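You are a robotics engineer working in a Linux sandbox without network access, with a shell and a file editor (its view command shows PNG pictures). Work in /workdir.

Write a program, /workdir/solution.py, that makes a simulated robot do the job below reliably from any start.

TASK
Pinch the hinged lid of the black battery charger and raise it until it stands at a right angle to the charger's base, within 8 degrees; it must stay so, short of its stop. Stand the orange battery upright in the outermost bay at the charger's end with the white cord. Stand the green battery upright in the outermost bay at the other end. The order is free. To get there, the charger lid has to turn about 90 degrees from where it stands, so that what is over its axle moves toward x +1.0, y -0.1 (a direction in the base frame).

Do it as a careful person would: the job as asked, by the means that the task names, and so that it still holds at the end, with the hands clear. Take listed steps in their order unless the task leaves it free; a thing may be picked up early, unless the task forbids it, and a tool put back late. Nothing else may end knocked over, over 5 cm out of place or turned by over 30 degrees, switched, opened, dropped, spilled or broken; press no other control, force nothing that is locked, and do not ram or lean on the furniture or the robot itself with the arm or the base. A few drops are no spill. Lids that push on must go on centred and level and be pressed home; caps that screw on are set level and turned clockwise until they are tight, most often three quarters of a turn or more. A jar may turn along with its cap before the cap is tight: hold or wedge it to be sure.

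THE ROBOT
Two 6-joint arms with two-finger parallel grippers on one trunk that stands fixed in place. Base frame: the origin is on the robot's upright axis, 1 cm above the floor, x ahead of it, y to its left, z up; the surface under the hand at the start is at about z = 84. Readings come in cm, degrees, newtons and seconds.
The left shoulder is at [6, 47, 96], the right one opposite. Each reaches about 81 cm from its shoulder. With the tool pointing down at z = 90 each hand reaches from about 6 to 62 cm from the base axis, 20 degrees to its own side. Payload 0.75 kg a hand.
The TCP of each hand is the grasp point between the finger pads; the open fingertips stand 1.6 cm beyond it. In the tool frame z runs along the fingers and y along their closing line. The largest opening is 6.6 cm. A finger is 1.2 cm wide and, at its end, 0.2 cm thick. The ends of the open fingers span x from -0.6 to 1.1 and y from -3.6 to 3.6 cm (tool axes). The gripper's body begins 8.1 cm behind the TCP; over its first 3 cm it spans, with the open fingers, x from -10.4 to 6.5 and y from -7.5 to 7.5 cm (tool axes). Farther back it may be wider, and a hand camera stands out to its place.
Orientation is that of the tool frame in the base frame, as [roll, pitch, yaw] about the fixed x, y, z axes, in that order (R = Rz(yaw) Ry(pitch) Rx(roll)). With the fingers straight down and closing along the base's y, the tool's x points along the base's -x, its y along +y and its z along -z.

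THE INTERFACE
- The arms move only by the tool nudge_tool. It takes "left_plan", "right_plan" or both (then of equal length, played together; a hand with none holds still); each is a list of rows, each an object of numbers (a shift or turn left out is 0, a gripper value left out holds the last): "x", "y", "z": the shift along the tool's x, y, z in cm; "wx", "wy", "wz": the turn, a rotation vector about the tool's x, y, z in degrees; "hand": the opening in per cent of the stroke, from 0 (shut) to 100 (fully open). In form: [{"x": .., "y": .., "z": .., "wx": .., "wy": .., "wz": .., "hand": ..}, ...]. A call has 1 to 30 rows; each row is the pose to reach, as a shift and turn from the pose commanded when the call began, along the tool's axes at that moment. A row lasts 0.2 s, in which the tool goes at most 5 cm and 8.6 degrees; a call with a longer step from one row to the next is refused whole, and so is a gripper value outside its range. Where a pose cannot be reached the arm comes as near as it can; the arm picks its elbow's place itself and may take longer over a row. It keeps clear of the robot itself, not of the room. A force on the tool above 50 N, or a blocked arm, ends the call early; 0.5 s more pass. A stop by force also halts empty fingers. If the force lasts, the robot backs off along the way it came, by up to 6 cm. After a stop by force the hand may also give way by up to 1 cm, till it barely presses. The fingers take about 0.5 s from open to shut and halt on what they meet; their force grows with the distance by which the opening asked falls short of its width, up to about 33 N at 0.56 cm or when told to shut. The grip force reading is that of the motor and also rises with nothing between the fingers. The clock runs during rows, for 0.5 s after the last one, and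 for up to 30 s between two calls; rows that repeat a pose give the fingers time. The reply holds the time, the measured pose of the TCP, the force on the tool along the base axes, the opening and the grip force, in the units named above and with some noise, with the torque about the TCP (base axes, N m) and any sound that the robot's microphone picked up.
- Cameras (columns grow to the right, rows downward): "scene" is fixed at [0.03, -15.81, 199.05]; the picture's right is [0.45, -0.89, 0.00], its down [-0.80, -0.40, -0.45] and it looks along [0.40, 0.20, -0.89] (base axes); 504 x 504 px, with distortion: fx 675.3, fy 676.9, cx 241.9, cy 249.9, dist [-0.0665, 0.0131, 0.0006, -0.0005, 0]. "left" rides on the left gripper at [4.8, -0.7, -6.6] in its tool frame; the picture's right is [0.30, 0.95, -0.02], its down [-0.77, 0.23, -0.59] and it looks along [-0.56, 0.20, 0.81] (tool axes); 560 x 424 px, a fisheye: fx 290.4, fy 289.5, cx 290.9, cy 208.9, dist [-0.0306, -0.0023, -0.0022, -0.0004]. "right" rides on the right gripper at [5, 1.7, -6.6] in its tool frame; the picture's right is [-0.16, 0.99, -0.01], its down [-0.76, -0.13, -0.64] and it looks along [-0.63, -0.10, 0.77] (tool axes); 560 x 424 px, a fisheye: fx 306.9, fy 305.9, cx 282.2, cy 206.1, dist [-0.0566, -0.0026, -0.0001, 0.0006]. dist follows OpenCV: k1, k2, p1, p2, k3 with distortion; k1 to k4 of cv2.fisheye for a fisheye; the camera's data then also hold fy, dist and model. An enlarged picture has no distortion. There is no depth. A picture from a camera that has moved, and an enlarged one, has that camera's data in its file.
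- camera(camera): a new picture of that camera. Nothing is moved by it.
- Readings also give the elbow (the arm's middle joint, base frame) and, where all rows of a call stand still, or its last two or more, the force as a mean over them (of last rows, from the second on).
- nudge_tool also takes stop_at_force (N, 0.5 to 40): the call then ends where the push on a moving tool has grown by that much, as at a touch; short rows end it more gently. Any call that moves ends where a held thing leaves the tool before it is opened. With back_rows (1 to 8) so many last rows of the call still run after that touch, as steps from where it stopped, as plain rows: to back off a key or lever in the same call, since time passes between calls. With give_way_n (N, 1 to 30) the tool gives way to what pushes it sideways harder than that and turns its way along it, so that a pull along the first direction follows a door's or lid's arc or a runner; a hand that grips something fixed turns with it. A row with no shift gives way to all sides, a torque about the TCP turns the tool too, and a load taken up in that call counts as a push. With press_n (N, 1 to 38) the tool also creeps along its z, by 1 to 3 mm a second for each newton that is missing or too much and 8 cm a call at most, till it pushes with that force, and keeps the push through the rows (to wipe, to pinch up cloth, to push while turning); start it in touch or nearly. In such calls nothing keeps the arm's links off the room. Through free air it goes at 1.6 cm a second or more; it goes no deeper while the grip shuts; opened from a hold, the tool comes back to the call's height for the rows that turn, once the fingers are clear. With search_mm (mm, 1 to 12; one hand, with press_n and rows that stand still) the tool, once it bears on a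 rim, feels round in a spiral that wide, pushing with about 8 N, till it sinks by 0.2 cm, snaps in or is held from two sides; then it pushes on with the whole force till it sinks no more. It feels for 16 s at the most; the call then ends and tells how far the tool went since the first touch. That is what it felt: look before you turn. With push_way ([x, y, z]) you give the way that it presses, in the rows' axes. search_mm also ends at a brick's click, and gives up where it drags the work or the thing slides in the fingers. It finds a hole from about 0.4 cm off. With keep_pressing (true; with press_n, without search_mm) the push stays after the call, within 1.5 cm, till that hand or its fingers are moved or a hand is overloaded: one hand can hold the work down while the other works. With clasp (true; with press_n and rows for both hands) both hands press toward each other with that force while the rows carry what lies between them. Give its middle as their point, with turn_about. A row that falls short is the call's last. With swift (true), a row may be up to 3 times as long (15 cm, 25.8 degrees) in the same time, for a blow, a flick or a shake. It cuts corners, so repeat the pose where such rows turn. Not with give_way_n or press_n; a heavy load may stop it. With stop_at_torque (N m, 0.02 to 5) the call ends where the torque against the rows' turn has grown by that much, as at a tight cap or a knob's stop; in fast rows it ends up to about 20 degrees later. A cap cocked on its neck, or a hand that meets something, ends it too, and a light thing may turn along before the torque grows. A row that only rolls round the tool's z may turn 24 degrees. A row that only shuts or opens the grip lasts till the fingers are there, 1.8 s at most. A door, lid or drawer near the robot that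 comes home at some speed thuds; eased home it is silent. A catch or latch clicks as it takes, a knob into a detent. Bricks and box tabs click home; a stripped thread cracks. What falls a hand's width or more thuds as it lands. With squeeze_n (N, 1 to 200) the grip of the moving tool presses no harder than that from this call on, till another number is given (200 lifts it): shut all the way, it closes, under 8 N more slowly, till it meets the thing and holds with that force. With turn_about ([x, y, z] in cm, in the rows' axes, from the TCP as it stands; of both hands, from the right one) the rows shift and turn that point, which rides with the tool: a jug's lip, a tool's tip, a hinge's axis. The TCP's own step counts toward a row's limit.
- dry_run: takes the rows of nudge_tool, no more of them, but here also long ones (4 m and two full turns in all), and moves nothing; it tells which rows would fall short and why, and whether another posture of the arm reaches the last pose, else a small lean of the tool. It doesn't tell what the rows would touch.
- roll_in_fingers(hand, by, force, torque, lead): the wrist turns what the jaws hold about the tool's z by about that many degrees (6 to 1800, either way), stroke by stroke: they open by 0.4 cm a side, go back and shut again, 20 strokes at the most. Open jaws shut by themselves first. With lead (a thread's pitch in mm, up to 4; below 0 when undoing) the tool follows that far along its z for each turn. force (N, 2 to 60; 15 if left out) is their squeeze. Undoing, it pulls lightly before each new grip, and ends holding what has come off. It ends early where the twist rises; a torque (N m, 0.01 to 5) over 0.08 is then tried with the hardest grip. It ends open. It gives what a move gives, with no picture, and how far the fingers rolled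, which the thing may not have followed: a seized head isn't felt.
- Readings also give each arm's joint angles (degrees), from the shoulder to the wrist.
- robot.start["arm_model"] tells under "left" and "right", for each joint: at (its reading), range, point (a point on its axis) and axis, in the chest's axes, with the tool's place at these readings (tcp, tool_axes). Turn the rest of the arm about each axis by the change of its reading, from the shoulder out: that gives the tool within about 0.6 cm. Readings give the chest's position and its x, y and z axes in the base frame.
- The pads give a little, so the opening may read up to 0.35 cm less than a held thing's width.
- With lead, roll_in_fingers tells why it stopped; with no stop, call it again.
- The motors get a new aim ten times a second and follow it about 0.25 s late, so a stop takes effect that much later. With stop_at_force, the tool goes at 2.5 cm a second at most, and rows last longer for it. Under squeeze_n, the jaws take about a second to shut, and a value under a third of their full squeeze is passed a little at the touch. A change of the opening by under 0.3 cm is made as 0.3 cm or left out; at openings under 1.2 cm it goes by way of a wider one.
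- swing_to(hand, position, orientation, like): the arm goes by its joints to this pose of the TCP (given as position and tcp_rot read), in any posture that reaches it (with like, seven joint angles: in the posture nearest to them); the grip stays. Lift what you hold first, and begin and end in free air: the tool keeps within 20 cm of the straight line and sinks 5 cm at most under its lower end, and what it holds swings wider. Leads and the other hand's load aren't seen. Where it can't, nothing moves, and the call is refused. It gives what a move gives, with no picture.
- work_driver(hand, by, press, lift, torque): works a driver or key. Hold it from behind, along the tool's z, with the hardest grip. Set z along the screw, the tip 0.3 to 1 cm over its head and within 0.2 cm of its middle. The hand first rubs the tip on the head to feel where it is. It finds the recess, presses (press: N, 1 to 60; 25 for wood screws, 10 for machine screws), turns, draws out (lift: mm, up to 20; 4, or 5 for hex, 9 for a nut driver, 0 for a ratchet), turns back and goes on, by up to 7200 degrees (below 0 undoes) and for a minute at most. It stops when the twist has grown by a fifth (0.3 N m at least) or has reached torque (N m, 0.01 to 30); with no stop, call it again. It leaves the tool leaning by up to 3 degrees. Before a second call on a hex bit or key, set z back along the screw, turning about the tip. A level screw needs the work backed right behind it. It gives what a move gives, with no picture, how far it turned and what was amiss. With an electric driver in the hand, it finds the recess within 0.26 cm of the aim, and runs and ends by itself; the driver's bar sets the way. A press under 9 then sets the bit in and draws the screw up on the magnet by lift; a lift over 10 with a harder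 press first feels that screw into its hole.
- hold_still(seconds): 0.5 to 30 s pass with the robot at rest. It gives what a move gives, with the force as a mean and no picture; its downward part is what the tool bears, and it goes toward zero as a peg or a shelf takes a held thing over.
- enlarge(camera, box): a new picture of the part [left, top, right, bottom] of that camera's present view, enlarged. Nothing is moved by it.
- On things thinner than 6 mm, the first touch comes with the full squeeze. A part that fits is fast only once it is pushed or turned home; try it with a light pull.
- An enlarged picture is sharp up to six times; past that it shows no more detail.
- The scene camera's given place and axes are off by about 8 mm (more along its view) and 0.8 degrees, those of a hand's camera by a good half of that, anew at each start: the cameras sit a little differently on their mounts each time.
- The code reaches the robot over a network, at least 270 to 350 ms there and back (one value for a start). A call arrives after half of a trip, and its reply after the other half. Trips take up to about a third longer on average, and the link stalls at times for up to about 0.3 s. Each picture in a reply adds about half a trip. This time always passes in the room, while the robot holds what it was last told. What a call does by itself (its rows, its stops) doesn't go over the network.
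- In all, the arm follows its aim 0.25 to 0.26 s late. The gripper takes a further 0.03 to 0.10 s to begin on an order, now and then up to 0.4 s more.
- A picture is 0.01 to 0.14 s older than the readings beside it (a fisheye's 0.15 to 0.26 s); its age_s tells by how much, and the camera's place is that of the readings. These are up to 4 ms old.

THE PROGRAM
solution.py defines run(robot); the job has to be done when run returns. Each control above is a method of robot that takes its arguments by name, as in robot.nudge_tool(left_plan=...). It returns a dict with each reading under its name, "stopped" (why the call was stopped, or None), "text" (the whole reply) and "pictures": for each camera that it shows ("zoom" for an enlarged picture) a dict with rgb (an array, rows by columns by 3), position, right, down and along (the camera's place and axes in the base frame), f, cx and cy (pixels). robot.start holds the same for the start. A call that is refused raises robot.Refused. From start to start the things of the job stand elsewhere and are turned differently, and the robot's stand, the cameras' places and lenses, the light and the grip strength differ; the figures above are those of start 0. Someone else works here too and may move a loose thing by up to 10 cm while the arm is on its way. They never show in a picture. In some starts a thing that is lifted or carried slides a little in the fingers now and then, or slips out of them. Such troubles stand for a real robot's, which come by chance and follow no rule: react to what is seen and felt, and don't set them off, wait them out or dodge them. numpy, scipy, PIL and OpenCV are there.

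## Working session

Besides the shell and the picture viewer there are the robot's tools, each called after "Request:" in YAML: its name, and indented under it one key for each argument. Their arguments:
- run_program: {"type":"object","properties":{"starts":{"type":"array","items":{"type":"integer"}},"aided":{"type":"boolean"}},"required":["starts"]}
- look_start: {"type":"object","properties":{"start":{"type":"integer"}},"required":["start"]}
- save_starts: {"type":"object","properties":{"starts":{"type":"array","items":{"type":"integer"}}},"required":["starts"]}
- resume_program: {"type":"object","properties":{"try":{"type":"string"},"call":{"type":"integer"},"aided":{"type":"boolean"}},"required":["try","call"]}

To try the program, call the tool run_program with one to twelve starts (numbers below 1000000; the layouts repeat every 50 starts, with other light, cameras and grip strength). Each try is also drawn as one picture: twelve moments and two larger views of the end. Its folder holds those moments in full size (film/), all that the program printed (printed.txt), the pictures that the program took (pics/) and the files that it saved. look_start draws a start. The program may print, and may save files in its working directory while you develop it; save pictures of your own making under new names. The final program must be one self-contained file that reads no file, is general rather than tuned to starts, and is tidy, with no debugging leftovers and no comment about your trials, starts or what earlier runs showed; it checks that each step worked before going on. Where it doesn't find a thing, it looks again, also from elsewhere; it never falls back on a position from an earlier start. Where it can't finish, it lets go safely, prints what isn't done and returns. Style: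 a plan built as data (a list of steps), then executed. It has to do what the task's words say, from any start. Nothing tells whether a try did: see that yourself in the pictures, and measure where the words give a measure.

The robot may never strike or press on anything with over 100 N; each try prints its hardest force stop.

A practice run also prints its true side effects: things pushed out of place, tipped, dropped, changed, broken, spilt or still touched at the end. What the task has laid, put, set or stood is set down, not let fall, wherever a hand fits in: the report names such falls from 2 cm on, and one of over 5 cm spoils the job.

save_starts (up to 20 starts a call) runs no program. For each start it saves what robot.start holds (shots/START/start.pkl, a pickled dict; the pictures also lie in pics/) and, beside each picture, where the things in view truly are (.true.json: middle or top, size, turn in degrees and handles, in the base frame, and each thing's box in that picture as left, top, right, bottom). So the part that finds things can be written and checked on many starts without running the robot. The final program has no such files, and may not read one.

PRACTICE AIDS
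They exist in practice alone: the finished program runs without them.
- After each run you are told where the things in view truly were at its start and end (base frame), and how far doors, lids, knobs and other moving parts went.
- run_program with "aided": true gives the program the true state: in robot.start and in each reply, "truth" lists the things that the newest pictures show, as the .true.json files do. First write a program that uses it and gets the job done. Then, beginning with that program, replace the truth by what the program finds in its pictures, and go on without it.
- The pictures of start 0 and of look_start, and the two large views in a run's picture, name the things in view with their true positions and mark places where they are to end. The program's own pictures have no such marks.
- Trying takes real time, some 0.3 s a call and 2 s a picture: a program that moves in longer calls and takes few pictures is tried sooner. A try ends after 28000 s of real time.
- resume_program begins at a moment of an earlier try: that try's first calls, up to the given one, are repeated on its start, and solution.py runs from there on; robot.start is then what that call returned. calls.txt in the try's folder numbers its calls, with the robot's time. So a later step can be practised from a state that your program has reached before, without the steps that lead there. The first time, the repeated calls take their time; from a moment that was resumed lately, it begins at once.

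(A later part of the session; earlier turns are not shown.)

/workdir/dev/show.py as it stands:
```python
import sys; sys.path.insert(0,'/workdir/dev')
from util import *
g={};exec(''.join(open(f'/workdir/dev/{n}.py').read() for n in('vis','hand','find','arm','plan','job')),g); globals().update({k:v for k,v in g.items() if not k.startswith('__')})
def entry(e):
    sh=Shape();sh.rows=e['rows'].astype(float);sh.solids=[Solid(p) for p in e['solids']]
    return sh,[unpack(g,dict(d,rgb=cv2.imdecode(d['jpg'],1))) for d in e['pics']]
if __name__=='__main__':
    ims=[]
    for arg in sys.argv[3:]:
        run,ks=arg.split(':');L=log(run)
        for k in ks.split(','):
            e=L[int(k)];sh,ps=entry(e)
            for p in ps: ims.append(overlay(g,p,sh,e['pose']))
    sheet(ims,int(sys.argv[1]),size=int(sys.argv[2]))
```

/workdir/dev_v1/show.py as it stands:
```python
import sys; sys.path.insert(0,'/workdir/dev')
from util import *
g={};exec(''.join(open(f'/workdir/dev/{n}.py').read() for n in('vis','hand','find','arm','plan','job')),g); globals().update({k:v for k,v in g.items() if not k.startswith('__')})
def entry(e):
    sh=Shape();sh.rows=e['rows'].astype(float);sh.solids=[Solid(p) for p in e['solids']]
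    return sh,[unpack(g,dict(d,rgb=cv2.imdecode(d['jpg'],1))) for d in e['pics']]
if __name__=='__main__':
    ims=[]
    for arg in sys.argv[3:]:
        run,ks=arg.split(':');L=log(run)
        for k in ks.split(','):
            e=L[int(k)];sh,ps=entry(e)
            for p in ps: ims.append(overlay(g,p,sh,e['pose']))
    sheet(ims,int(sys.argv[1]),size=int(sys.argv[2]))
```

```bash
cd /workdir && cut -c1-200 runs/013_start20/trace.txt | head -120
```

```text
   fit#0 calibrate [-0.12  0.5  -0.12] [ 0.1  0.1 -0. ] sup 0.94
   fit#1 calibrate [-0.14  0.37  0.01] [ 0.2  0.1 -0.3] sup 0.93
   fit#2 fit_charger [ 0.17 -0.1   0.03] [ 0.6 -0.  -0. ] sup 0.68
   fit#3 fit_charger [-0.93 -3.13  2.22] [-5.3  2.6  0.9] sup 0.67
  sight left [ 0.37  1.49 -1.17] [-4.7  1.5  3.4]
   fit#4 fit_charger [ 1.59 -1.49  1.46] [-2.4 -2.2  0.6] sup 0.67
  sight right [-0.93  0.89 -1.35] [-2.7  0.1  1.9]
  cord 1.0 0.029
  cord -1.0 0.216
   fit#5 survey [ 0.01 -0.04 -0.46] [ 1.5 -0.  -0. ] sup 0.30
   fit#6 survey [ 0.01  0.05 -0.06] [-1.   0.7  0. ] sup 0.16
   fit#7 survey [ 0.06 -0.05 -0.09] [ 1.2  0.3 -0. ] sup 0.28
   fit#8 survey [-0.04  0.05 -0.71] [-0.4 -1.2  0. ] sup 0.26
SURVEY t 12.2 [45.    5.32 85.  ] yaw -2.7 lid 0.0 cord -1 [0.42 0.18]
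   fit#9 batteries_in [ 0.06  0.01 -0.14] [ 0.6 -1.7  0. ] sup 0.70
  cand 0.81 orange [ -4.76 -21.17  -0.14] [0. 0. 1.] tint 1.03
   fit#10 batteries_in [-0.38 -0.05 -0.58] [-4.7 -0.7  0. ] sup 0.44
   fit#11 batteries_in [-0.36  0.14  0.49] [-4.7  1.3 -0. ] sup 0.46
   fit#12 batteries_in [-0.32 -0.61  0.02] [ 0.3 -0.2 -0. ] sup 0.11
   fit#13 batteries_in [-0.05  0.42  0.28] [0.  0.5 0. ] sup 0.12
   fit#14 batteries_in [-0.29 -0.46 -0.03] [-0.9  0.5 -0. ] sup 0.10
FOUND t 19.3 orange [ -4.76 -21.17  -0.14] [0. 0. 1.]
   fit#15 batteries_in [ 0.02 -0.03 -0.12] [-0.8  0.3 -0. ] sup 0.73
  cand 0.73 green [-15.28  15.59  -0.12] [0. 0. 1.] tint 0.35
   fit#16 batteries_in [-0.01  0.18 -0.15] [-0.  -1.3 -0. ] sup 0.30
   fit#17 batteries_in [ 0.02 -0.14  0.09] [-0.2  1.5 -0. ] sup 0.32
   fit#18 batteries_in [-0.11 -0.72 -0.39] [ 0.1 -0.6 -0. ] sup 0.18
   fit#19 batteries_in [ 0.05 -0.19 -0.06] [-0.1  0.1 -0. ] sup 0.15
   fit#20 batteries_in [-0.11 -0.73  0.2 ] [-2.2  0.  -0. ] sup 0.17
FOUND t 26.0 green [-15.28  15.59  -0.12] [0. 0. 1.]
   fit#21 fit_charger [1.59 1.04 0.68] [ 0.4 -1.7  3.3] sup 0.63
  sight left [-0.36  0.92 -1.72] [-1.5  2.4  5. ]
   fit#22 fit_charger [ 1.51  1.38 -0.73] [ 2.9 -1.2  2. ] sup 0.62
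  sight left [-1.61  0.06 -1.13] [1.7 0.6 4. ]
   fit#23 fit_charger [ 0.49 -0.63 -0.01] [-0.  -0.3 -1.6] sup 0.65
  sight right [-0.89  1.04 -1.24] [-3.6  0.3  0.6]
   fit#24 fit_charger [-0.18 -0.14  0.08] [-0.5 -5.1 -0.4] sup 0.64
  sight right [ 0.09  1.02 -0.84] [0.9 1.1 3. ]
   fit#25 fit_charger [-0.1   0.21  0.07] [0.3 0.  0.4] sup 0.62
  sight right [ 0.16  0.87 -0.91] [0.8 0.6 3.2]
   fit#26 fit_charger [-3.96 -4.75  0.83] [-4.4  3.  -5. ] sup 0.64
  sight left [-0.41  1.98 -1.13] [-5.3  1.   1.8]
   fit#27 fit_charger [ 2.53 -2.3   0.49] [-2.1 -2.4 -3.7] sup 0.65
  sight right [-0.61  1.28 -1.14] [-3.6  0.9  1.3]
   fit#28 survey [-0.02 -0.01 -0.29] [ 0.5 -0.5 -0. ] sup 0.23
   fit#29 survey [ 0.02 -0.01 -0.36] [ 0.6  0.4 -0. ] sup 0.17
   fit#30 survey [-0.01 -0.01 -0.28] [ 0.7 -0.4 -0. ] sup 0.21
   fit#31 survey [-0.02  0.02 -0.23] [-1.1 -0.9  0. ] sup 0.23
SURVEY t 101.0 [45.    5.32 85.  ] yaw -2.7 lid 90.8 cord -1 [0.42 0.18]
   fit#32 batteries_in [ 0.05  0.01 -0.11] [ 0.6 -0.9  0. ] sup 0.71
  cand 0.82 orange [ -4.48 -20.56  -0.11] [0. 0. 1.] tint 1.03
   fit#33 batteries_in [ 0.12 -0.03 -0.31] [ 1.3 -2.1  0. ] sup 0.40
   fit#34 batteries_in [-0.46  0.02 -0.52] [ 1.9  0.7 -0. ] sup 0.43
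   fit#35 batteries_in [-0.31 -0.23 -0.4 ] [-1.7  0.4 -0. ] sup 0.11
   fit#36 batteries_in [-0.34  0.29  0.41] [-0.8  0.6  0. ] sup 0.14
   fit#37 batteries_in [0.03 0.09 0.09] [-0.5  0.8  0. ] sup 0.16
FOUND t 108.5 orange [ -4.48 -20.56  -0.11] [0. 0. 1.]
PLAN right cost 1.45 1.44 True [ 0.36  0.34 -0.87] [-7.5 -3.6  4.2] [ 0. -0.  1.]
   fit#38 fit_battery [-1.03  0.   -0.51] [-1.3  1.1  0. ] sup 0.79
   fit#39 fit_battery [-1.01  0.02 -0.54] [-1.5  1.4  0. ] sup 0.79
   fit#40 fit_battery [-0.04  0.24  0.15] [-1.1  1.4  0. ] sup 0.84
   fit#41 fit_battery [-0.01  0.26  0.13] [-1.3  1.8  0. ] sup 0.86
   fit#42 fit_battery [ 0.01 -0.01  0.07] [-0.6  1.1  0. ] sup 0.84
   fit#43 fit_battery [0.04 0.02 0.04] [-1.   1.5  0. ] sup 0.84
PICKED right 1.26 [ 45.  21. 105. -10.  23.  10.] [ 0.43  1.02 -0.84]
   fit#44 fit_charger [1.1  1.68 5.38] [ 1.   9.8 -0.1] sup 0.78
TROUBLE t 143.1 the charger is not where it was
   fit#45 fit_charger [0.32 0.07 0.45] [-0.4 -0.4  0.3] sup 0.63
  sight left [-0.52  1.83 -1.35] [-5.2  1.6  2.1]
   fit#46 fit_charger [ 1.   -0.22  0.29] [ 0.2  0.2 -0.1] sup 0.66
  sight right [-0.59  1.33 -1.13] [-3.4  0.9  1. ]
   fit#47 survey [-0.04 -0.04  0.45] [ 1.1 -1.  -0. ] sup 0.21
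   fit#48 survey [-0.02  0.02 -0.19] [-0.6 -0.8  0. ] sup 0.19
   fit#49 survey [-0.01  0.05 -0.23] [-2.  -0.7  0. ] sup 0.20
   fit#50 survey [ 0.01  0.08 -0.31] [-2.1 -0.4  0. ] sup 0.25
SURVEY t 173.1 [45.    5.32 85.  ] yaw -2.7 lid 91.1 cord -1 [0.42 0.18]
   fit#51 batteries_in [ 0.03  0.02 -0.09] [ 0.3 -1.2  0. ] sup 0.71
  cand 0.82 orange [ -4.16 -20.72  -0.09] [0. 0. 1.] tint 1.03
   fit#52 batteries_in [-0.43 -0.02 -0.5 ] [-3.9  0.7 -0. ] sup 0.42
   fit#53 batteries_in [ 0.21  0.05 -0.29] [-3.4 -1.4  0. ] sup 0.40
   fit#54 batteries_in [-0.28 -0.47  0.12] [ 0.2 -0.2 -0. ] sup 0.11
   fit#55 batteries_in [-0.11  0.46  0.32] [0.6 0.8 0. ] sup 0.14
   fit#56 batteries_in [-0.1   0.2  -0.53] [-0.7 -0.4 -0. ] sup 0.12
FOUND t 180.2 orange [ -4.16 -20.72  -0.09] [0. 0. 1.]
PLAN right cost 1.45 1.44 True [ 0.36  0.34 -0.87] [-7.5 -3.6  4.2] [-0.  0.  1.]
   fit#57 fit_battery [-1.28  0.16 -0.46] [-1.5  0.9  0. ] sup 0.79
   fit#58 fit_battery [-1.26  0.18 -0.49] [-1.7  1.2  0. ] sup 0.80
   fit#59 fit_battery [0.03 0.21 0.1 ] [-1.2  1.1  0. ] sup 0.84
   fit#60 fit_battery [0.05 0.22 0.08] [-1.5  1.4  0. ] sup 0.84
   fit#61 fit_battery [-0.02  0.02  0.1 ] [-0.7  0.6  0. ] sup 0.84
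   fit#62 fit_battery [-0.01  0.02  0.09] [-0.8  0.7  0. ] sup 0.84
PICKED right 1.26 [ 45.  21. 105. -10.  23.  10.] [ 0.67  0.93 -0.87]
   fit#63 fit_charger [ 2.65  0.4  -1.15] [ 1.1 -0.2  2.1] sup 0.55
  sight right [-2.09  1.15  0.39] [-1.6  1.7  2.3]
   fit#64 fit_charger [2.23 0.38 1.06] [-1.  -3.   3.7] sup 0.64
  sight left [-1.08  1.58 -1.87] [-1.1  3.9  3.1]
   fit#65 fit_battery [-0.18 -0.13 -0.03] [-0.7  0.2  0. ] sup 0.49
   fit#66 fit_battery [-0.19 -0.14 -0.02] [-0.6  0.1  0. ] sup 0.50
 MEASURE t 212.5 orange h 1.86 miss [106.51  -2.33] mm tilt 2.6 held [0.4  0.03 0.67] [-0.51  0.01 -0.86] 1.26
   fit#67 fit_charger [1.3  2.38 1.43] [-4.5  1.7  5.6] sup 0.41
   fit#68 fit_charger [3.46 2.8  5.9 ] [-1.9  7.8  0.5] sup 0.54
TROUBLE t 223.0 the charger is not where it was
   fit#69 fit_charger [ 0.58 -1.13 -1.7 ] [-0.6  4.   7.5] sup 0.61
  sight left [-0.64  4.53 -1.07] [-0.3  1.4 11.2]
   fit#70 fit_charger [ 2.56 -0.94  1.13] [-2.   0.4  8.4] sup 0.64
   fit#71 fit_charger [-0.15  0.13  0.29] [ 0.4  0.1 -0.3] sup 0.70
   fit#72 fit_charger [-1.56 -2.9   1.48] [-4.7  3.5  0.9] sup 0.61
  sight left [ 0.44  1.55 -0.86] [-4.9  0.4  3.3]
   fit#73 fit_charger [ 0.94 -2.22  0.47] [-3.7 -2.3  0.9] sup 0.64
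  sight right [-0.45  1.14 -0.64] [-3.5 -0.7  2.6]
   fit#74 survey [ 0.02 -0.06 -0.42] [ 1.2 -0.3 -0. ] sup 0.26
   fit#75 survey [-0.02 -0.04 -0.21] [ 0.9 -0.4 -0. ] sup 0.16
   fit#76 survey [ 0.02 -0.03 -0.3 ] [ 1.   0.6 -0. ] sup 0.21
   fit#77 survey [-0.   -0.01 -0.27] [ 0.7 -0.3 -0. ] sup 0.21
SURVEY t 275.2 [48.9   4.81 85.  ] yaw 6.2 lid 91.4 cord -1 [0.42 0.18]
   fit#78 batteries_in [ 0.08  0.   -0.12] [ 0.6 -0.1  0. ] sup 0.41
   fit#79 batteries_in [-0.05 -0.05  0.31] [-1.   2.2 -0. ] sup 0.29
   fit#80 batteries_in [-0.11  0.07 -0.36] [-1.1 -1.4 -0. ] sup 0.29
   fit#81 batteries_in [-0.25 -0.91  0.13] [-0.7  0.3 -0. ] sup 0.24
   fit#82 batteries_in [-0.08 -0.19  0.59] [ 0.7  1.7 -0. ] sup 0.11
```

View /workdir/runs/013_start20/film.png

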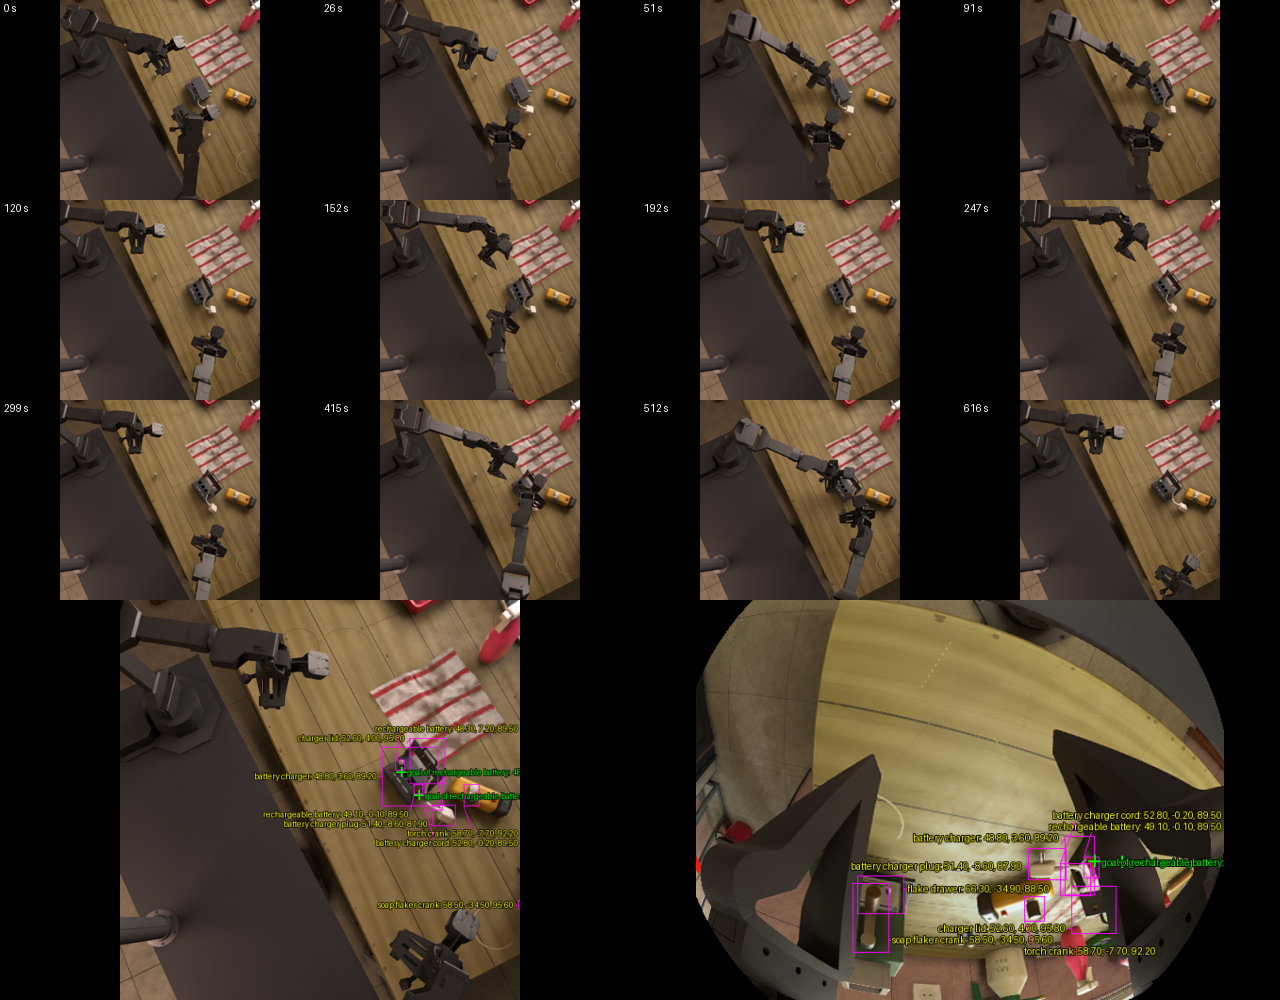

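```bash
cd /workdir && python3 dev/show.py 3 420 013_start20:44,63,64,67,68 && cut -c1-200 runs/013_start20/trace.txt | sed -n '120,260p' | grep -v 'batteries_in\|survey \[' ; cat dev/util.py
```

```text
  cand 0.82 orange [-11.35 -19.93  -0.09] [0. 0. 1.] tint 0.97
FOUND t 287.1 orange [-11.35 -19.93  -0.09] [0. 0. 1.]
PLAN right cost 1.46 1.44 True [ 0.37  0.34 -0.87] [-7.5 -3.6  4.2] [ 0. -0.  1.]
   fit#90 fit_battery [-1.02  1.17  0.12] [-0.1  0.6  0. ] sup 0.79
   fit#91 fit_battery [-0.97  1.22  0.07] [-0.7  1.6  0. ] sup 0.82
   fit#92 fit_battery [0.01 0.05 0.05] [0.1 0.9 0. ] sup 0.85
   fit#93 fit_battery [0.02 0.05 0.04] [0.1 0.9 0. ] sup 0.85
   fit#94 fit_battery [-0.11  0.01  0.03] [0.6 0.5 0. ] sup 0.84
   fit#95 fit_battery [-0.12  0.    0.04] [0.7 0.4 0. ] sup 0.84
PICKED right 1.26 [ 45.  21. 104. -12.  26.  11.] [ 0.65 -0.09 -0.82]
   fit#96 fit_charger [-3.19  1.39  5.92] [-3.8  8.4  0.1] sup 0.54
TROUBLE t 320.1 the charger is not where it was
   fit#97 fit_charger [0.06 0.1  0.19] [-0.  -0.1 -0. ] sup 0.62
  sight left [ 0.43  1.43 -1.  ] [-4.9  0.5  3.3]
   fit#98 fit_charger [ 1.08 -1.23  0.17] [ 0.1 -0.1 -0.2] sup 0.65
  sight right [-0.48  1.   -0.94] [-3.5 -0.5  2.4]
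SURVEY t 348.9 [48.9   4.81 85.  ] yaw 6.2 lid 91.6 cord -1 [0.42 0.18]
  cand 0.68 orange [-11.74 -19.44  -0.15] [0. 0. 1.] tint 0.97
  cand 0.81 orange [-11.58 -20.04  -0.15] [0. 0. 1.] tint 0.98
FOUND t 360.6 orange [-11.58 -20.04  -0.15] [0. 0. 1.]
PLAN right cost 1.46 1.44 True [ 0.37  0.34 -0.87] [-7.5 -3.6  4.2] [0. 0. 1.]
   fit#115 fit_battery [-0.85  1.08 -0.15] [-0.1  0.3  0. ] sup 0.79
   fit#116 fit_battery [-0.81  1.12 -0.2 ] [-0.4  0.9  0. ] sup 0.80
   fit#117 fit_battery [-0.05  0.09  0.08] [0.1 0.9 0. ] sup 0.85
   fit#118 fit_battery [-0.05  0.1   0.07] [-0.  1.  0.] sup 0.85
   fit#119 fit_battery [-0.01  0.04  0.03] [0.4 0.7 0. ] sup 0.85
   fit#120 fit_battery [-0.01  0.04  0.03] [0.3 0.8 0. ] sup 0.85
PICKED right 1.26 [ 45.  21. 105. -12.  25.  11.] [ 0.42 -0.2  -0.89]
   fit#121 fit_charger [ 0.37 -0.55  0.49] [ 1.2 -2.4  1.3] sup 0.69
  sight right [ 0.08  0.59 -0.98] [-2.8  2.2  3.4]
   fit#122 fit_charger [2.42 0.33 1.51] [-1.8 -3.2  3.5] sup 0.61
  sight left [-0.24  0.89 -1.78] [-0.9  3.6  4.3]
   fit#123 fit_battery [-0.09 -0.05 -0.01] [-0.3 -0.2 -0. ] sup 0.62
   fit#124 fit_battery [-0.09 -0.05 -0.01] [-0.2 -0.3 -0. ] sup 0.61
 MEASURE t 393.3 orange h 0.34 miss [82.25  1.68] mm tilt 3.6 held [0.29 0.02 0.71] [-0.5   0.01 -0.87] 1.26
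   fit#125 fit_charger [-0.09  0.04 -0.07] [ 0.4 -0.   0.5] sup 0.69
  sight right [ 0.14  0.6  -0.88] [-2.3  2.5  3.6]
   fit#126 fit_charger [ 0.65  0.72 -0.12] [ 1.1 -0.   2. ] sup 0.65
  sight left [-0.54  0.43 -1.83] [0.8 2.7 5.3]
   fit#127 fit_battery [ 0.06  0.04 -0.04] [-0.5  0.7  0. ] sup 0.61
   fit#128 fit_battery [ 0.06  0.04 -0.04] [-0.5  0.7  0. ] sup 0.61
 MEASURE t 405.1 orange h 0.95 miss [21.08  2.29] mm tilt 1.4 held [0.25 0.01 0.78] [-0.51  0.   -0.86] 1.26
  creep 0.7 6 1.0,-0.3,9.1 -1.0,-1.1,8.9 -1.0,-1.0,8.9 -1.2,-1.2,8.0 -1.0,-1.1,6.4 0.1,0.0,2.7
   fit#129 fit_charger [-0.1   0.02 -0.01] [-0.6  1.3 -0.3] sup 0.75
  sight right [ 0.17  0.55 -0.91] [-2.5  1.1  3.4]
   fit#130 fit_charger [ 0.06 -0.11 -0.09] [-0.3 -0.1 -0.5] sup 0.66
  sight left [-0.68  0.45 -1.7 ] [0.4 2.9 5. ]
   fit#131 fit_battery [ 0.08  0.06 -0.05] [-0.7  1.1  0. ] sup 0.78
   fit#132 fit_battery [ 0.09  0.07 -0.06] [-0.9  1.3  0. ] sup 0.78
 MEASURE t 418.9 orange h 0.19 miss [-1.3  -0.16] mm tilt 0.3 held [0.2  0.   0.87] [-0.53 -0.   -0.85] 1.26
  creep 0.7 4 -1.3,-0.2,1.8 -1.1,-0.1,1.5 -1.1,0.0,1.5 0.2,0.6,-2.5
   fit#133 fit_charger [ 0.    0.01 -0.01] [0.  0.1 0.1] sup 0.74
  sight right [ 0.16  0.53 -0.9 ] [-2.4  1.   3.4]
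   fit#134 fit_charger [-0. -0.  0.] [0. 0. 0.] sup 0.67
  sight left [-0.67  0.46 -1.71] [0.4 2.9 5. ]
   fit#135 fit_battery [ 0.01  0.01 -0.  ] [ 0. -0.  0.] sup 0.75
   fit#136 fit_battery [ 0.   -0.01 -0.01] [ 0.4 -0.1  0. ] sup 0.75
 MEASURE t 427.2 orange h -0.24 miss [0.2  0.67] mm tilt 0.3 held [0.19 0.   0.88] [-0.53 -0.   -0.85] 1.26
  creep -0.35 2 0.1,0.6,-2.3 0.3,0.3,-5.0
   fit#137 fit_charger [0.03 0.02 0.01] [-0.  0. -0.] sup 0.74
  sight right [ 0.13  0.51 -0.91] [-2.4  0.9  3.4]
   fit#138 fit_charger [ 0.01 -0.02 -0.02] [-0.  0.  0.] sup 0.67
  sight left [-0.68  0.48 -1.69] [0.4 2.9 5. ]
   fit#139 fit_battery [-0.02 -0.01  0.01] [ 0.3 -0.4  0. ] sup 0.76
   fit#140 fit_battery [-0.04 -0.03  0.01] [ 0.7 -0.9  0. ] sup 0.76
 MEASURE t 432.9 orange h -0.50 miss [0.47 0.51] mm tilt 0.2 held [0.21 0.01 0.86] [-0.52  0.   -0.85] 1.26
   fit#141 fit_charger [-0.09  0.03  0.01] [-0.1  0.2 -0.2] sup 0.75
  sight right [ 0.23  0.49 -0.93] [-2.5  0.7  3.2]
   fit#142 fit_charger [-0.05  0.    0.01] [-0.  -0.  -0.5] sup 0.67
  sight left [-0.7   0.43 -1.69] [0.1 2.9 4.7]
   fit#143 fit_battery [-0.05 -0.05  0.  ] [ 0.4  0.1 -0. ] sup 0.70
   fit#144 fit_battery [-0.03 -0.04  0.01] [ 1.1 -0.6  0. ] sup 0.76
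 MEASURE t 438.3 orange h -1.65 miss [-0.98 -1.19] mm tilt 1.4 held [0.25 0.   0.83] [-0.51 -0.   -0.86] 1.26
   fit#145 fit_charger [-4.18 -2.25 -1.47] [-1.2  4.4 -3.8] sup 0.63
  sight left [ 0.47  1.51 -0.81] [-4.9  0.2  3. ]
   fit#146 fit_charger [ 0.74 -1.48 -0.48] [-1.4  0.3 -1.3] sup 0.65
  sight right [-0.35  1.   -0.88] [-3.8 -0.5  2.5]
SURVEY t 452.2 [48.9   4.81 85.  ] yaw 6.2 lid 91.6 orange[-0.07 -3.63  1.15] [-0.   -0.01  1.  ] cord -1 [0.42 0.18]
  cand 0.72 green [-15.98  19.37  -0.02] [0. 0. 1.] tint 0.70
FOUND t 467.5 green [-15.98  19.37  -0.02] [0. 0. 1.]
PLAN left cost 1.25 1.44 True [ 0.3  -0.4  -0.87] [-7.5  3.6  4.2] [0. 0. 1.]
   fit#162 fit_battery [ 1.72 -0.39  0.19] [ 1.8 -0.8 -0. ] sup 0.66
   fit#163 fit_battery [ 1.86 -0.5   0.05] [ 2.5 -0.2 -0. ] sup 0.68
   fit#164 fit_battery [-0.28  0.27  0.01] [ 1.5 -0.4 -0. ] sup 0.68
   fit#165 fit_battery [-0.41  0.38  0.15] [ 0.8 -1.1 -0. ] sup 0.67
   fit#166 fit_battery [-0.07  0.22  0.01] [2.1 1.1 0. ] sup 0.70
   fit#167 fit_battery [-0.11  0.24  0.03] [ 2.7  1.4 -0. ] sup 0.71
PICKED left 1.26 [-38.   7. 122. -30.  25.  38.] [-0.91  1.44 -1.02]
   fit#168 fit_charger [-0.88  0.75  0.31] [ 0.1 -1.4  2.4] sup 0.72
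  sight left [ 0.25  1.09 -1.17] [-2.9  1.4  4.5]
   fit#169 fit_charger [-2.03 -0.05 -1.32] [-1.9  2.1  2.3] sup 0.72
  sight right [ 0.54  0.73 -0.16] [-1.3 -3.   3.6]
   fit#170 fit_battery [-0.19  0.31  0.38] [-0.  -1.4  0. ] sup 0.62
   fit#171 fit_battery [-0.31  0.38  0.4 ] [-1.5 -3.7  0. ] sup 0.60
 MEASURE t 500.2 green h 0.83 miss [67.19 10.18] mm tilt 0.9 held [0.32 0.03 0.24] [-0.49 -0.02 -0.87] 1.26
   fit#172 fit_charger [0.08 0.02 0.17] [-0.  -1.2  0. ] sup 0.75
  sight left [ 0.26  1.07 -1.3 ] [-2.3  2.3  4.1]
   fit#173 fit_charger [-0.3   0.22  0.11] [0.2 0.1 0.6] sup 0.73
  sight right [ 0.75  0.61 -0.25] [-0.8 -2.8  4. ]
   fit#174 fit_battery [-0.08  0.07  0.06] [-1.1 -1.1 -0. ] sup 0.79
   fit#175 fit_battery [-0.09  0.07  0.06] [-1.2 -1.3 -0. ] sup 0.79
 MEASURE t 510.3 green h 0.57 miss [20.43  2.11] mm tilt 0.7 held [0.38 0.01 0.14] [-0.46 -0.02 -0.89] 1.26
import json,pickle,numpy as np,cv2
from PIL import Image
np.set_printoptions(precision=2, suppress=True, linewidth=170)
def load(f):
    d=json.load(open(f[:-4]+'.json')); d={k:(np.array(v) if isinstance(v,list) else v) for k,v in d.items()}
    d['rgb']=np.array(Image.open(f).convert('RGB')); return d
def start(s): return pickle.load(open(f'/workdir/shots/{s}/start.pkl','rb'))
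def bright(rgb,g=.65): return (255*(rgb/255)**g).astype(np.uint8)
def dots(im,uv,col=(0,255,255),r=1):
    for u,v in uv: cv2.circle(im,(int(round(u)),int(round(v))),r,col,-1)
    return im
def sheet(ims,cols,out='/workdir/pics/a.png',size=None,flip=True):
    if flip: ims=[i[::-1,::-1] for i in ims]
    if size: ims=[cv2.resize(i,None,fx=size/i.shape[1],fy=size/i.shape[1],interpolation=cv2.INTER_AREA) for i in ims]
    h=max(i.shape[0] for i in ims);w=max(i.shape[1] for i in ims);rows=(len(ims)+cols-1)//cols
    m=np.zeros((h*rows,w*cols,3),np.uint8)
    for k,i in enumerate(ims): m[(k//cols)*h:(k//cols)*h+i.shape[0],(k%cols)*w:(k%cols)*w+i.shape[1]]=i
    Image.fromarray(m).save(out)
def lib():
    g={}
    exec(open('/workdir/solution.py').read(),g); return g
def unpack(g,d):
    p=g['Picture'](d); p.blockers=[(g['Solid'](a),m) for a,m in d.get('blockers',[])]; return p
def overlay(g,p,shape,pose,im=None,col=(0,255,255)):
    im=bright(p.rgb).copy() if im is None else im
    rel=g['inv'](p.pose)@pose
    pt,_,_=g['visible_outline'](p,shape,rel)
    return dots(im,p.project(g['apply'](rel,pt)),col)
def log(run): return pickle.load(open(f'/workdir/runs/{run}/log.pkl','rb'))
```

View /workdir/pics/a.png

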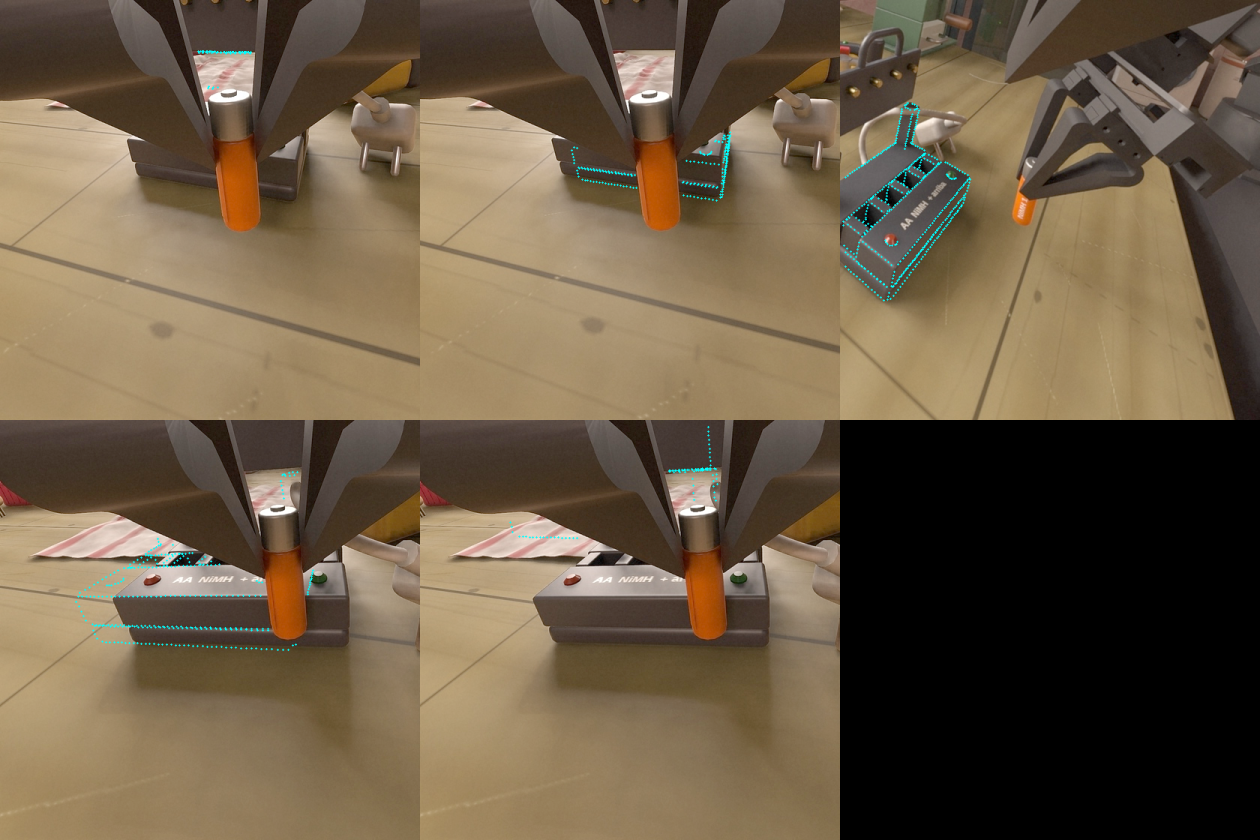

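```bash
cd /workdir && for r in runs/013_start*; do echo $r; awk '/PICKED/{print; n=0; f=1} f&&/sight/{n++; if(n==1||n==3)print} f&&/MEASURE/&&n<=4{print} n>4{f=0}' $r/trace.txt | cut -c1-130; done; grep -n "front\|-6\|-5" dev_v1/plan.py dev_v1/job.py | head
```

```text
runs/013_start14
PICKED right 1.24 [ 44.  18. 111. -23.  22.  23.] [-2.91 -0.47 -0.74]
  sight right [-2.28 -0.23 -0.64] [-1.8  5.7  9.8]
 MEASURE t 132.1 orange h 0.98 miss [72.76 -3.79] mm tilt 4.3 held [ 0.26 -0.    0.63] [-0.5   0.   -0.87] 1.22
  sight right [-2.23 -0.65 -0.9 ] [-2.1  3.6  9.3]
 MEASURE t 142.1 orange h 0.53 miss [18.43  1.88] mm tilt 0.4 held [0.23 0.   0.72] [-0.53  0.   -0.85] 1.22
PICKED left 1.24 [-38.  27.  95. -25.  32.  40.] [-1.92  0.51 -0.88]
  sight left [-1.68  0.37 -0.44] [0.9 3.1 2.4]
 MEASURE t 259.0 green h 1.38 miss [76.49 -3.97] mm tilt 3.4 held [0.25 0.04 0.67] [-0.5  -0.   -0.86] 1.24
  sight left [-2.01  0.25 -0.63] [-0.2  1.4  3.1]
 MEASURE t 268.8 green h 0.59 miss [21.25  0.48] mm tilt 2.2 held [0.24 0.04 0.7 ] [-0.5  -0.01 -0.87] 1.24
runs/013_start15
PICKED left 1.26 [-62.  37.  82.  18.  25. -30.] [-0.49  0.3  -0.8 ]
  sight left [-0.41  0.28 -0.76] [ 0.9 -0.4  3.8]
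 MEASURE t 128.0 orange h -0.11 miss [74.72 -1.13] mm tilt 0.2 held [1.05 0.05 1.67] [-0.61 -0.   -0.8 ] 1.23
  sight left [-0.41  0.26 -0.7 ] [ 0.7 -0.8  4. ]
 MEASURE t 140.2 orange h 0.82 miss [20.27  0.91] mm tilt 1.2 held [1.   0.07 1.74] [-0.63 -0.   -0.78] 1.23
PICKED left 1.23 [-43.   3. 128.  20.  22. -36.] [-0.05  0.45 -0.8 ]
  sight left [-0.25  0.34 -0.68] [1.5 0.1 3.9]
 MEASURE t 250.2 green h -1.08 miss [77.84  1.14] mm tilt 2.1 held [1.15 0.05 2.2 ] [-0.5   0.01 -0.87] 1.23
  sight left [-0.26  0.27 -0.7 ] [ 1.1 -0.2  4. ]
 MEASURE t 262.6 green h 0.76 miss [18.97  0.06] mm tilt 0.4 held [1.15 0.06 2.2 ] [-0.5   0.01 -0.87] 1.23
runs/013_start17
PICKED right 1.26 [ 35.  24. 102.  26.  27. -36.] [-0.46  0.21 -0.04]
  sight right [0.23 0.16 0.59] [ 2.2  2.7 -0.4]
 MEASURE t 145.4 orange h 1.70 miss [71.92 -1.67] mm tilt 1.0 held [0.32 0.05 0.48] [-0.46  0.01 -0.89] 1.26
  sight right [-0.05  0.09  0.42] [ 2.9  1.3 -0.9]
 MEASURE t 156.0 orange h 0.85 miss [19.33 -1.11] mm tilt 1.3 held [0.2  0.   0.63] [-0.47  0.01 -0.88] 1.22
PICKED left 1.22 [-43.  22. 106. -17.  24.  23.] [-0.04  0.44  0.27]
  sight left [-0.03  0.07  0.69] [-0.5  1.4  2. ]
 MEASURE t 271.9 green h 0.94 miss [80.13 -1.9 ] mm tilt 3.7 held [0.19 0.05 0.83] [-0.52 -0.   -0.86] 1.22
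  sight left [-0.1  -0.02  0.52] [-0.5  0.4  2.4]
 MEASURE t 282.2 green h 0.72 miss [19.12  0.3 ] mm tilt 1.5 held [0.21 0.04 0.78] [-0.5  -0.   -0.86] 1.22
runs/013_start20
PICKED right 1.26 [ 45.  21. 105. -10.  23.  10.] [ 0.43  1.02 -0.84]
  sight left [-0.52  1.83 -1.35] [-5.2  1.6  2.1]
PICKED right 1.26 [ 45.  21. 105. -10.  23.  10.] [ 0.67  0.93 -0.87]
  sight right [-2.09  1.15  0.39] [-1.6  1.7  2.3]
 MEASURE t 212.5 orange h 1.86 miss [106.51  -2.33] mm tilt 2.6 held [0.4  0.03 0.67] [-0.51  0.01 -0.86] 1.26
  sight left [-0.64  4.53 -1.07] [-0.3  1.4 11.2]
PICKED right 1.26 [ 45.  21. 104. -12.  26.  11.] [ 0.65 -0.09 -0.82]
  sight left [ 0.43  1.43 -1.  ] [-4.9  0.5  3.3]
PICKED right 1.26 [ 45.  21. 105. -12.  25.  11.] [ 0.42 -0.2  -0.89]
  sight right [ 0.08  0.59 -0.98] [-2.8  2.2  3.4]
 MEASURE t 393.3 orange h 0.34 miss [82.25  1.68] mm tilt 3.6 held [0.29 0.02 0.71] [-0.5   0.01 -0.87] 1.26
  sight right [ 0.14  0.6  -0.88] [-2.3  2.5  3.6]
 MEASURE t 405.1 orange h 0.95 miss [21.08  2.29] mm tilt 1.4 held [0.25 0.01 0.78] [-0.51  0.   -0.86] 1.26
PICKED left 1.26 [-38.   7. 122. -30.  25.  38.] [-0.91  1.44 -1.02]
  sight left [ 0.25  1.09 -1.17] [-2.9  1.4  4.5]
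 MEASURE t 500.2 green h 0.83 miss [67.19 10.18] mm tilt 0.9 held [0.32 0.03 0.24] [-0.49 -0.02 -0.87] 1.26
  sight left [ 0.26  1.07 -1.3 ] [-2.3  2.3  4.1]
 MEASURE t 510.3 green h 0.57 miss [20.43  2.11] mm tilt 0.7 held [0.38 0.01 0.14] [-0.46 -0.02 -0.89] 1.26
runs/013_start23
PICKED right 1.25 [39. 27. 98. -4. 25.  2.] [ 1.89  1.43 -0.04]
  sight right [1.92 1.53 0.16] [-1.8  2.   3.2]
 MEASURE t 136.4 orange h 1.29 miss [78.82 -6.62] mm tilt 3.3 held [0.34 0.02 0.66] [-0.51 -0.   -0.86] 1.25
  sight right [1.75 1.52 0.01] [-0.7  0.1  2.8]
 MEASURE t 146.8 orange h 0.77 miss [18.42 -2.63] mm tilt 1.9 held [0.33 0.01 0.71] [-0.52 -0.   -0.86] 1.25
PICKED left 1.25 [-51.  33.  92.  35.  25. -53.] [0.92 0.94 0.09]
  sight left [1.31 1.01 0.15] [-0.2 -1.  -0.3]
 MEASURE t 258.4 green h 0.52 miss [ 73.42 -11.44] mm tilt 1.4 held [0.48 0.06 0.64] [-0.62 -0.02 -0.79] 1.25
  sight left [1.38 1.12 0.15] [-0.5 -1.2 -0.2]
 MEASURE t 270.4 green h 0.87 miss [19.36 -2.34] mm tilt 0.5 held [0.48 0.04 0.65] [-0.62 -0.02 -0.78] 1.25
runs/013_start3
PICKED left 1.24 [-58.  27.  99.  -2.  26.   6.] [-0.81 -0.94  0.92]
  sight left [-0.8  -1.11  0.85] [ 0.3 -1.5 -2.7]
 MEASURE t 139.5 orange h -0.15 miss [77.04  2.43] mm tilt 1.5 held [0.89 0.04 1.43] [-0.47 -0.01 -0.88] 1.24
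  sight left [-0.66 -0.93  1.01] [ 0.9 -1.3 -2.8]
 MEASURE t 151.3 orange h 0.92 miss [19.47  0.45] mm tilt 1.5 held [0.93 0.07 1.68] [-0.48 -0.   -0.87] 1.24
PICKED left 1.24 [-32.  -2. 136. -34.  25.  61.] [-1.02 -0.66  0.93]
  sight left [-0.78 -1.34  1.3 ] [ 0.7  1.8 -4.5]
 MEASURE t 273.2 green h 0.77 miss [77.13  5.35] mm tilt 4.7 held [0.24 0.07 0.69] [-0.5   0.01 -0.87] 1.24
  sight left [-0.78 -1.05  0.95] [ 1.   0.3 -3.8]
 MEASURE t 283.0 green h 0.49 miss [17.31 -3.08] mm tilt 0.7 held [0.26 0.05 0.66] [-0.5   0.   -0.86] 1.24
dev_v1/plan.py:30:    """The tool with its fingertips on the front of the deck, or on its way there."""
dev_v1/job.py:203:        arm.move(bay @ frame((-6.5, arm.side, CARRY_HEIGHT - BAY_FLOOR)) @ put, 2.0)
```

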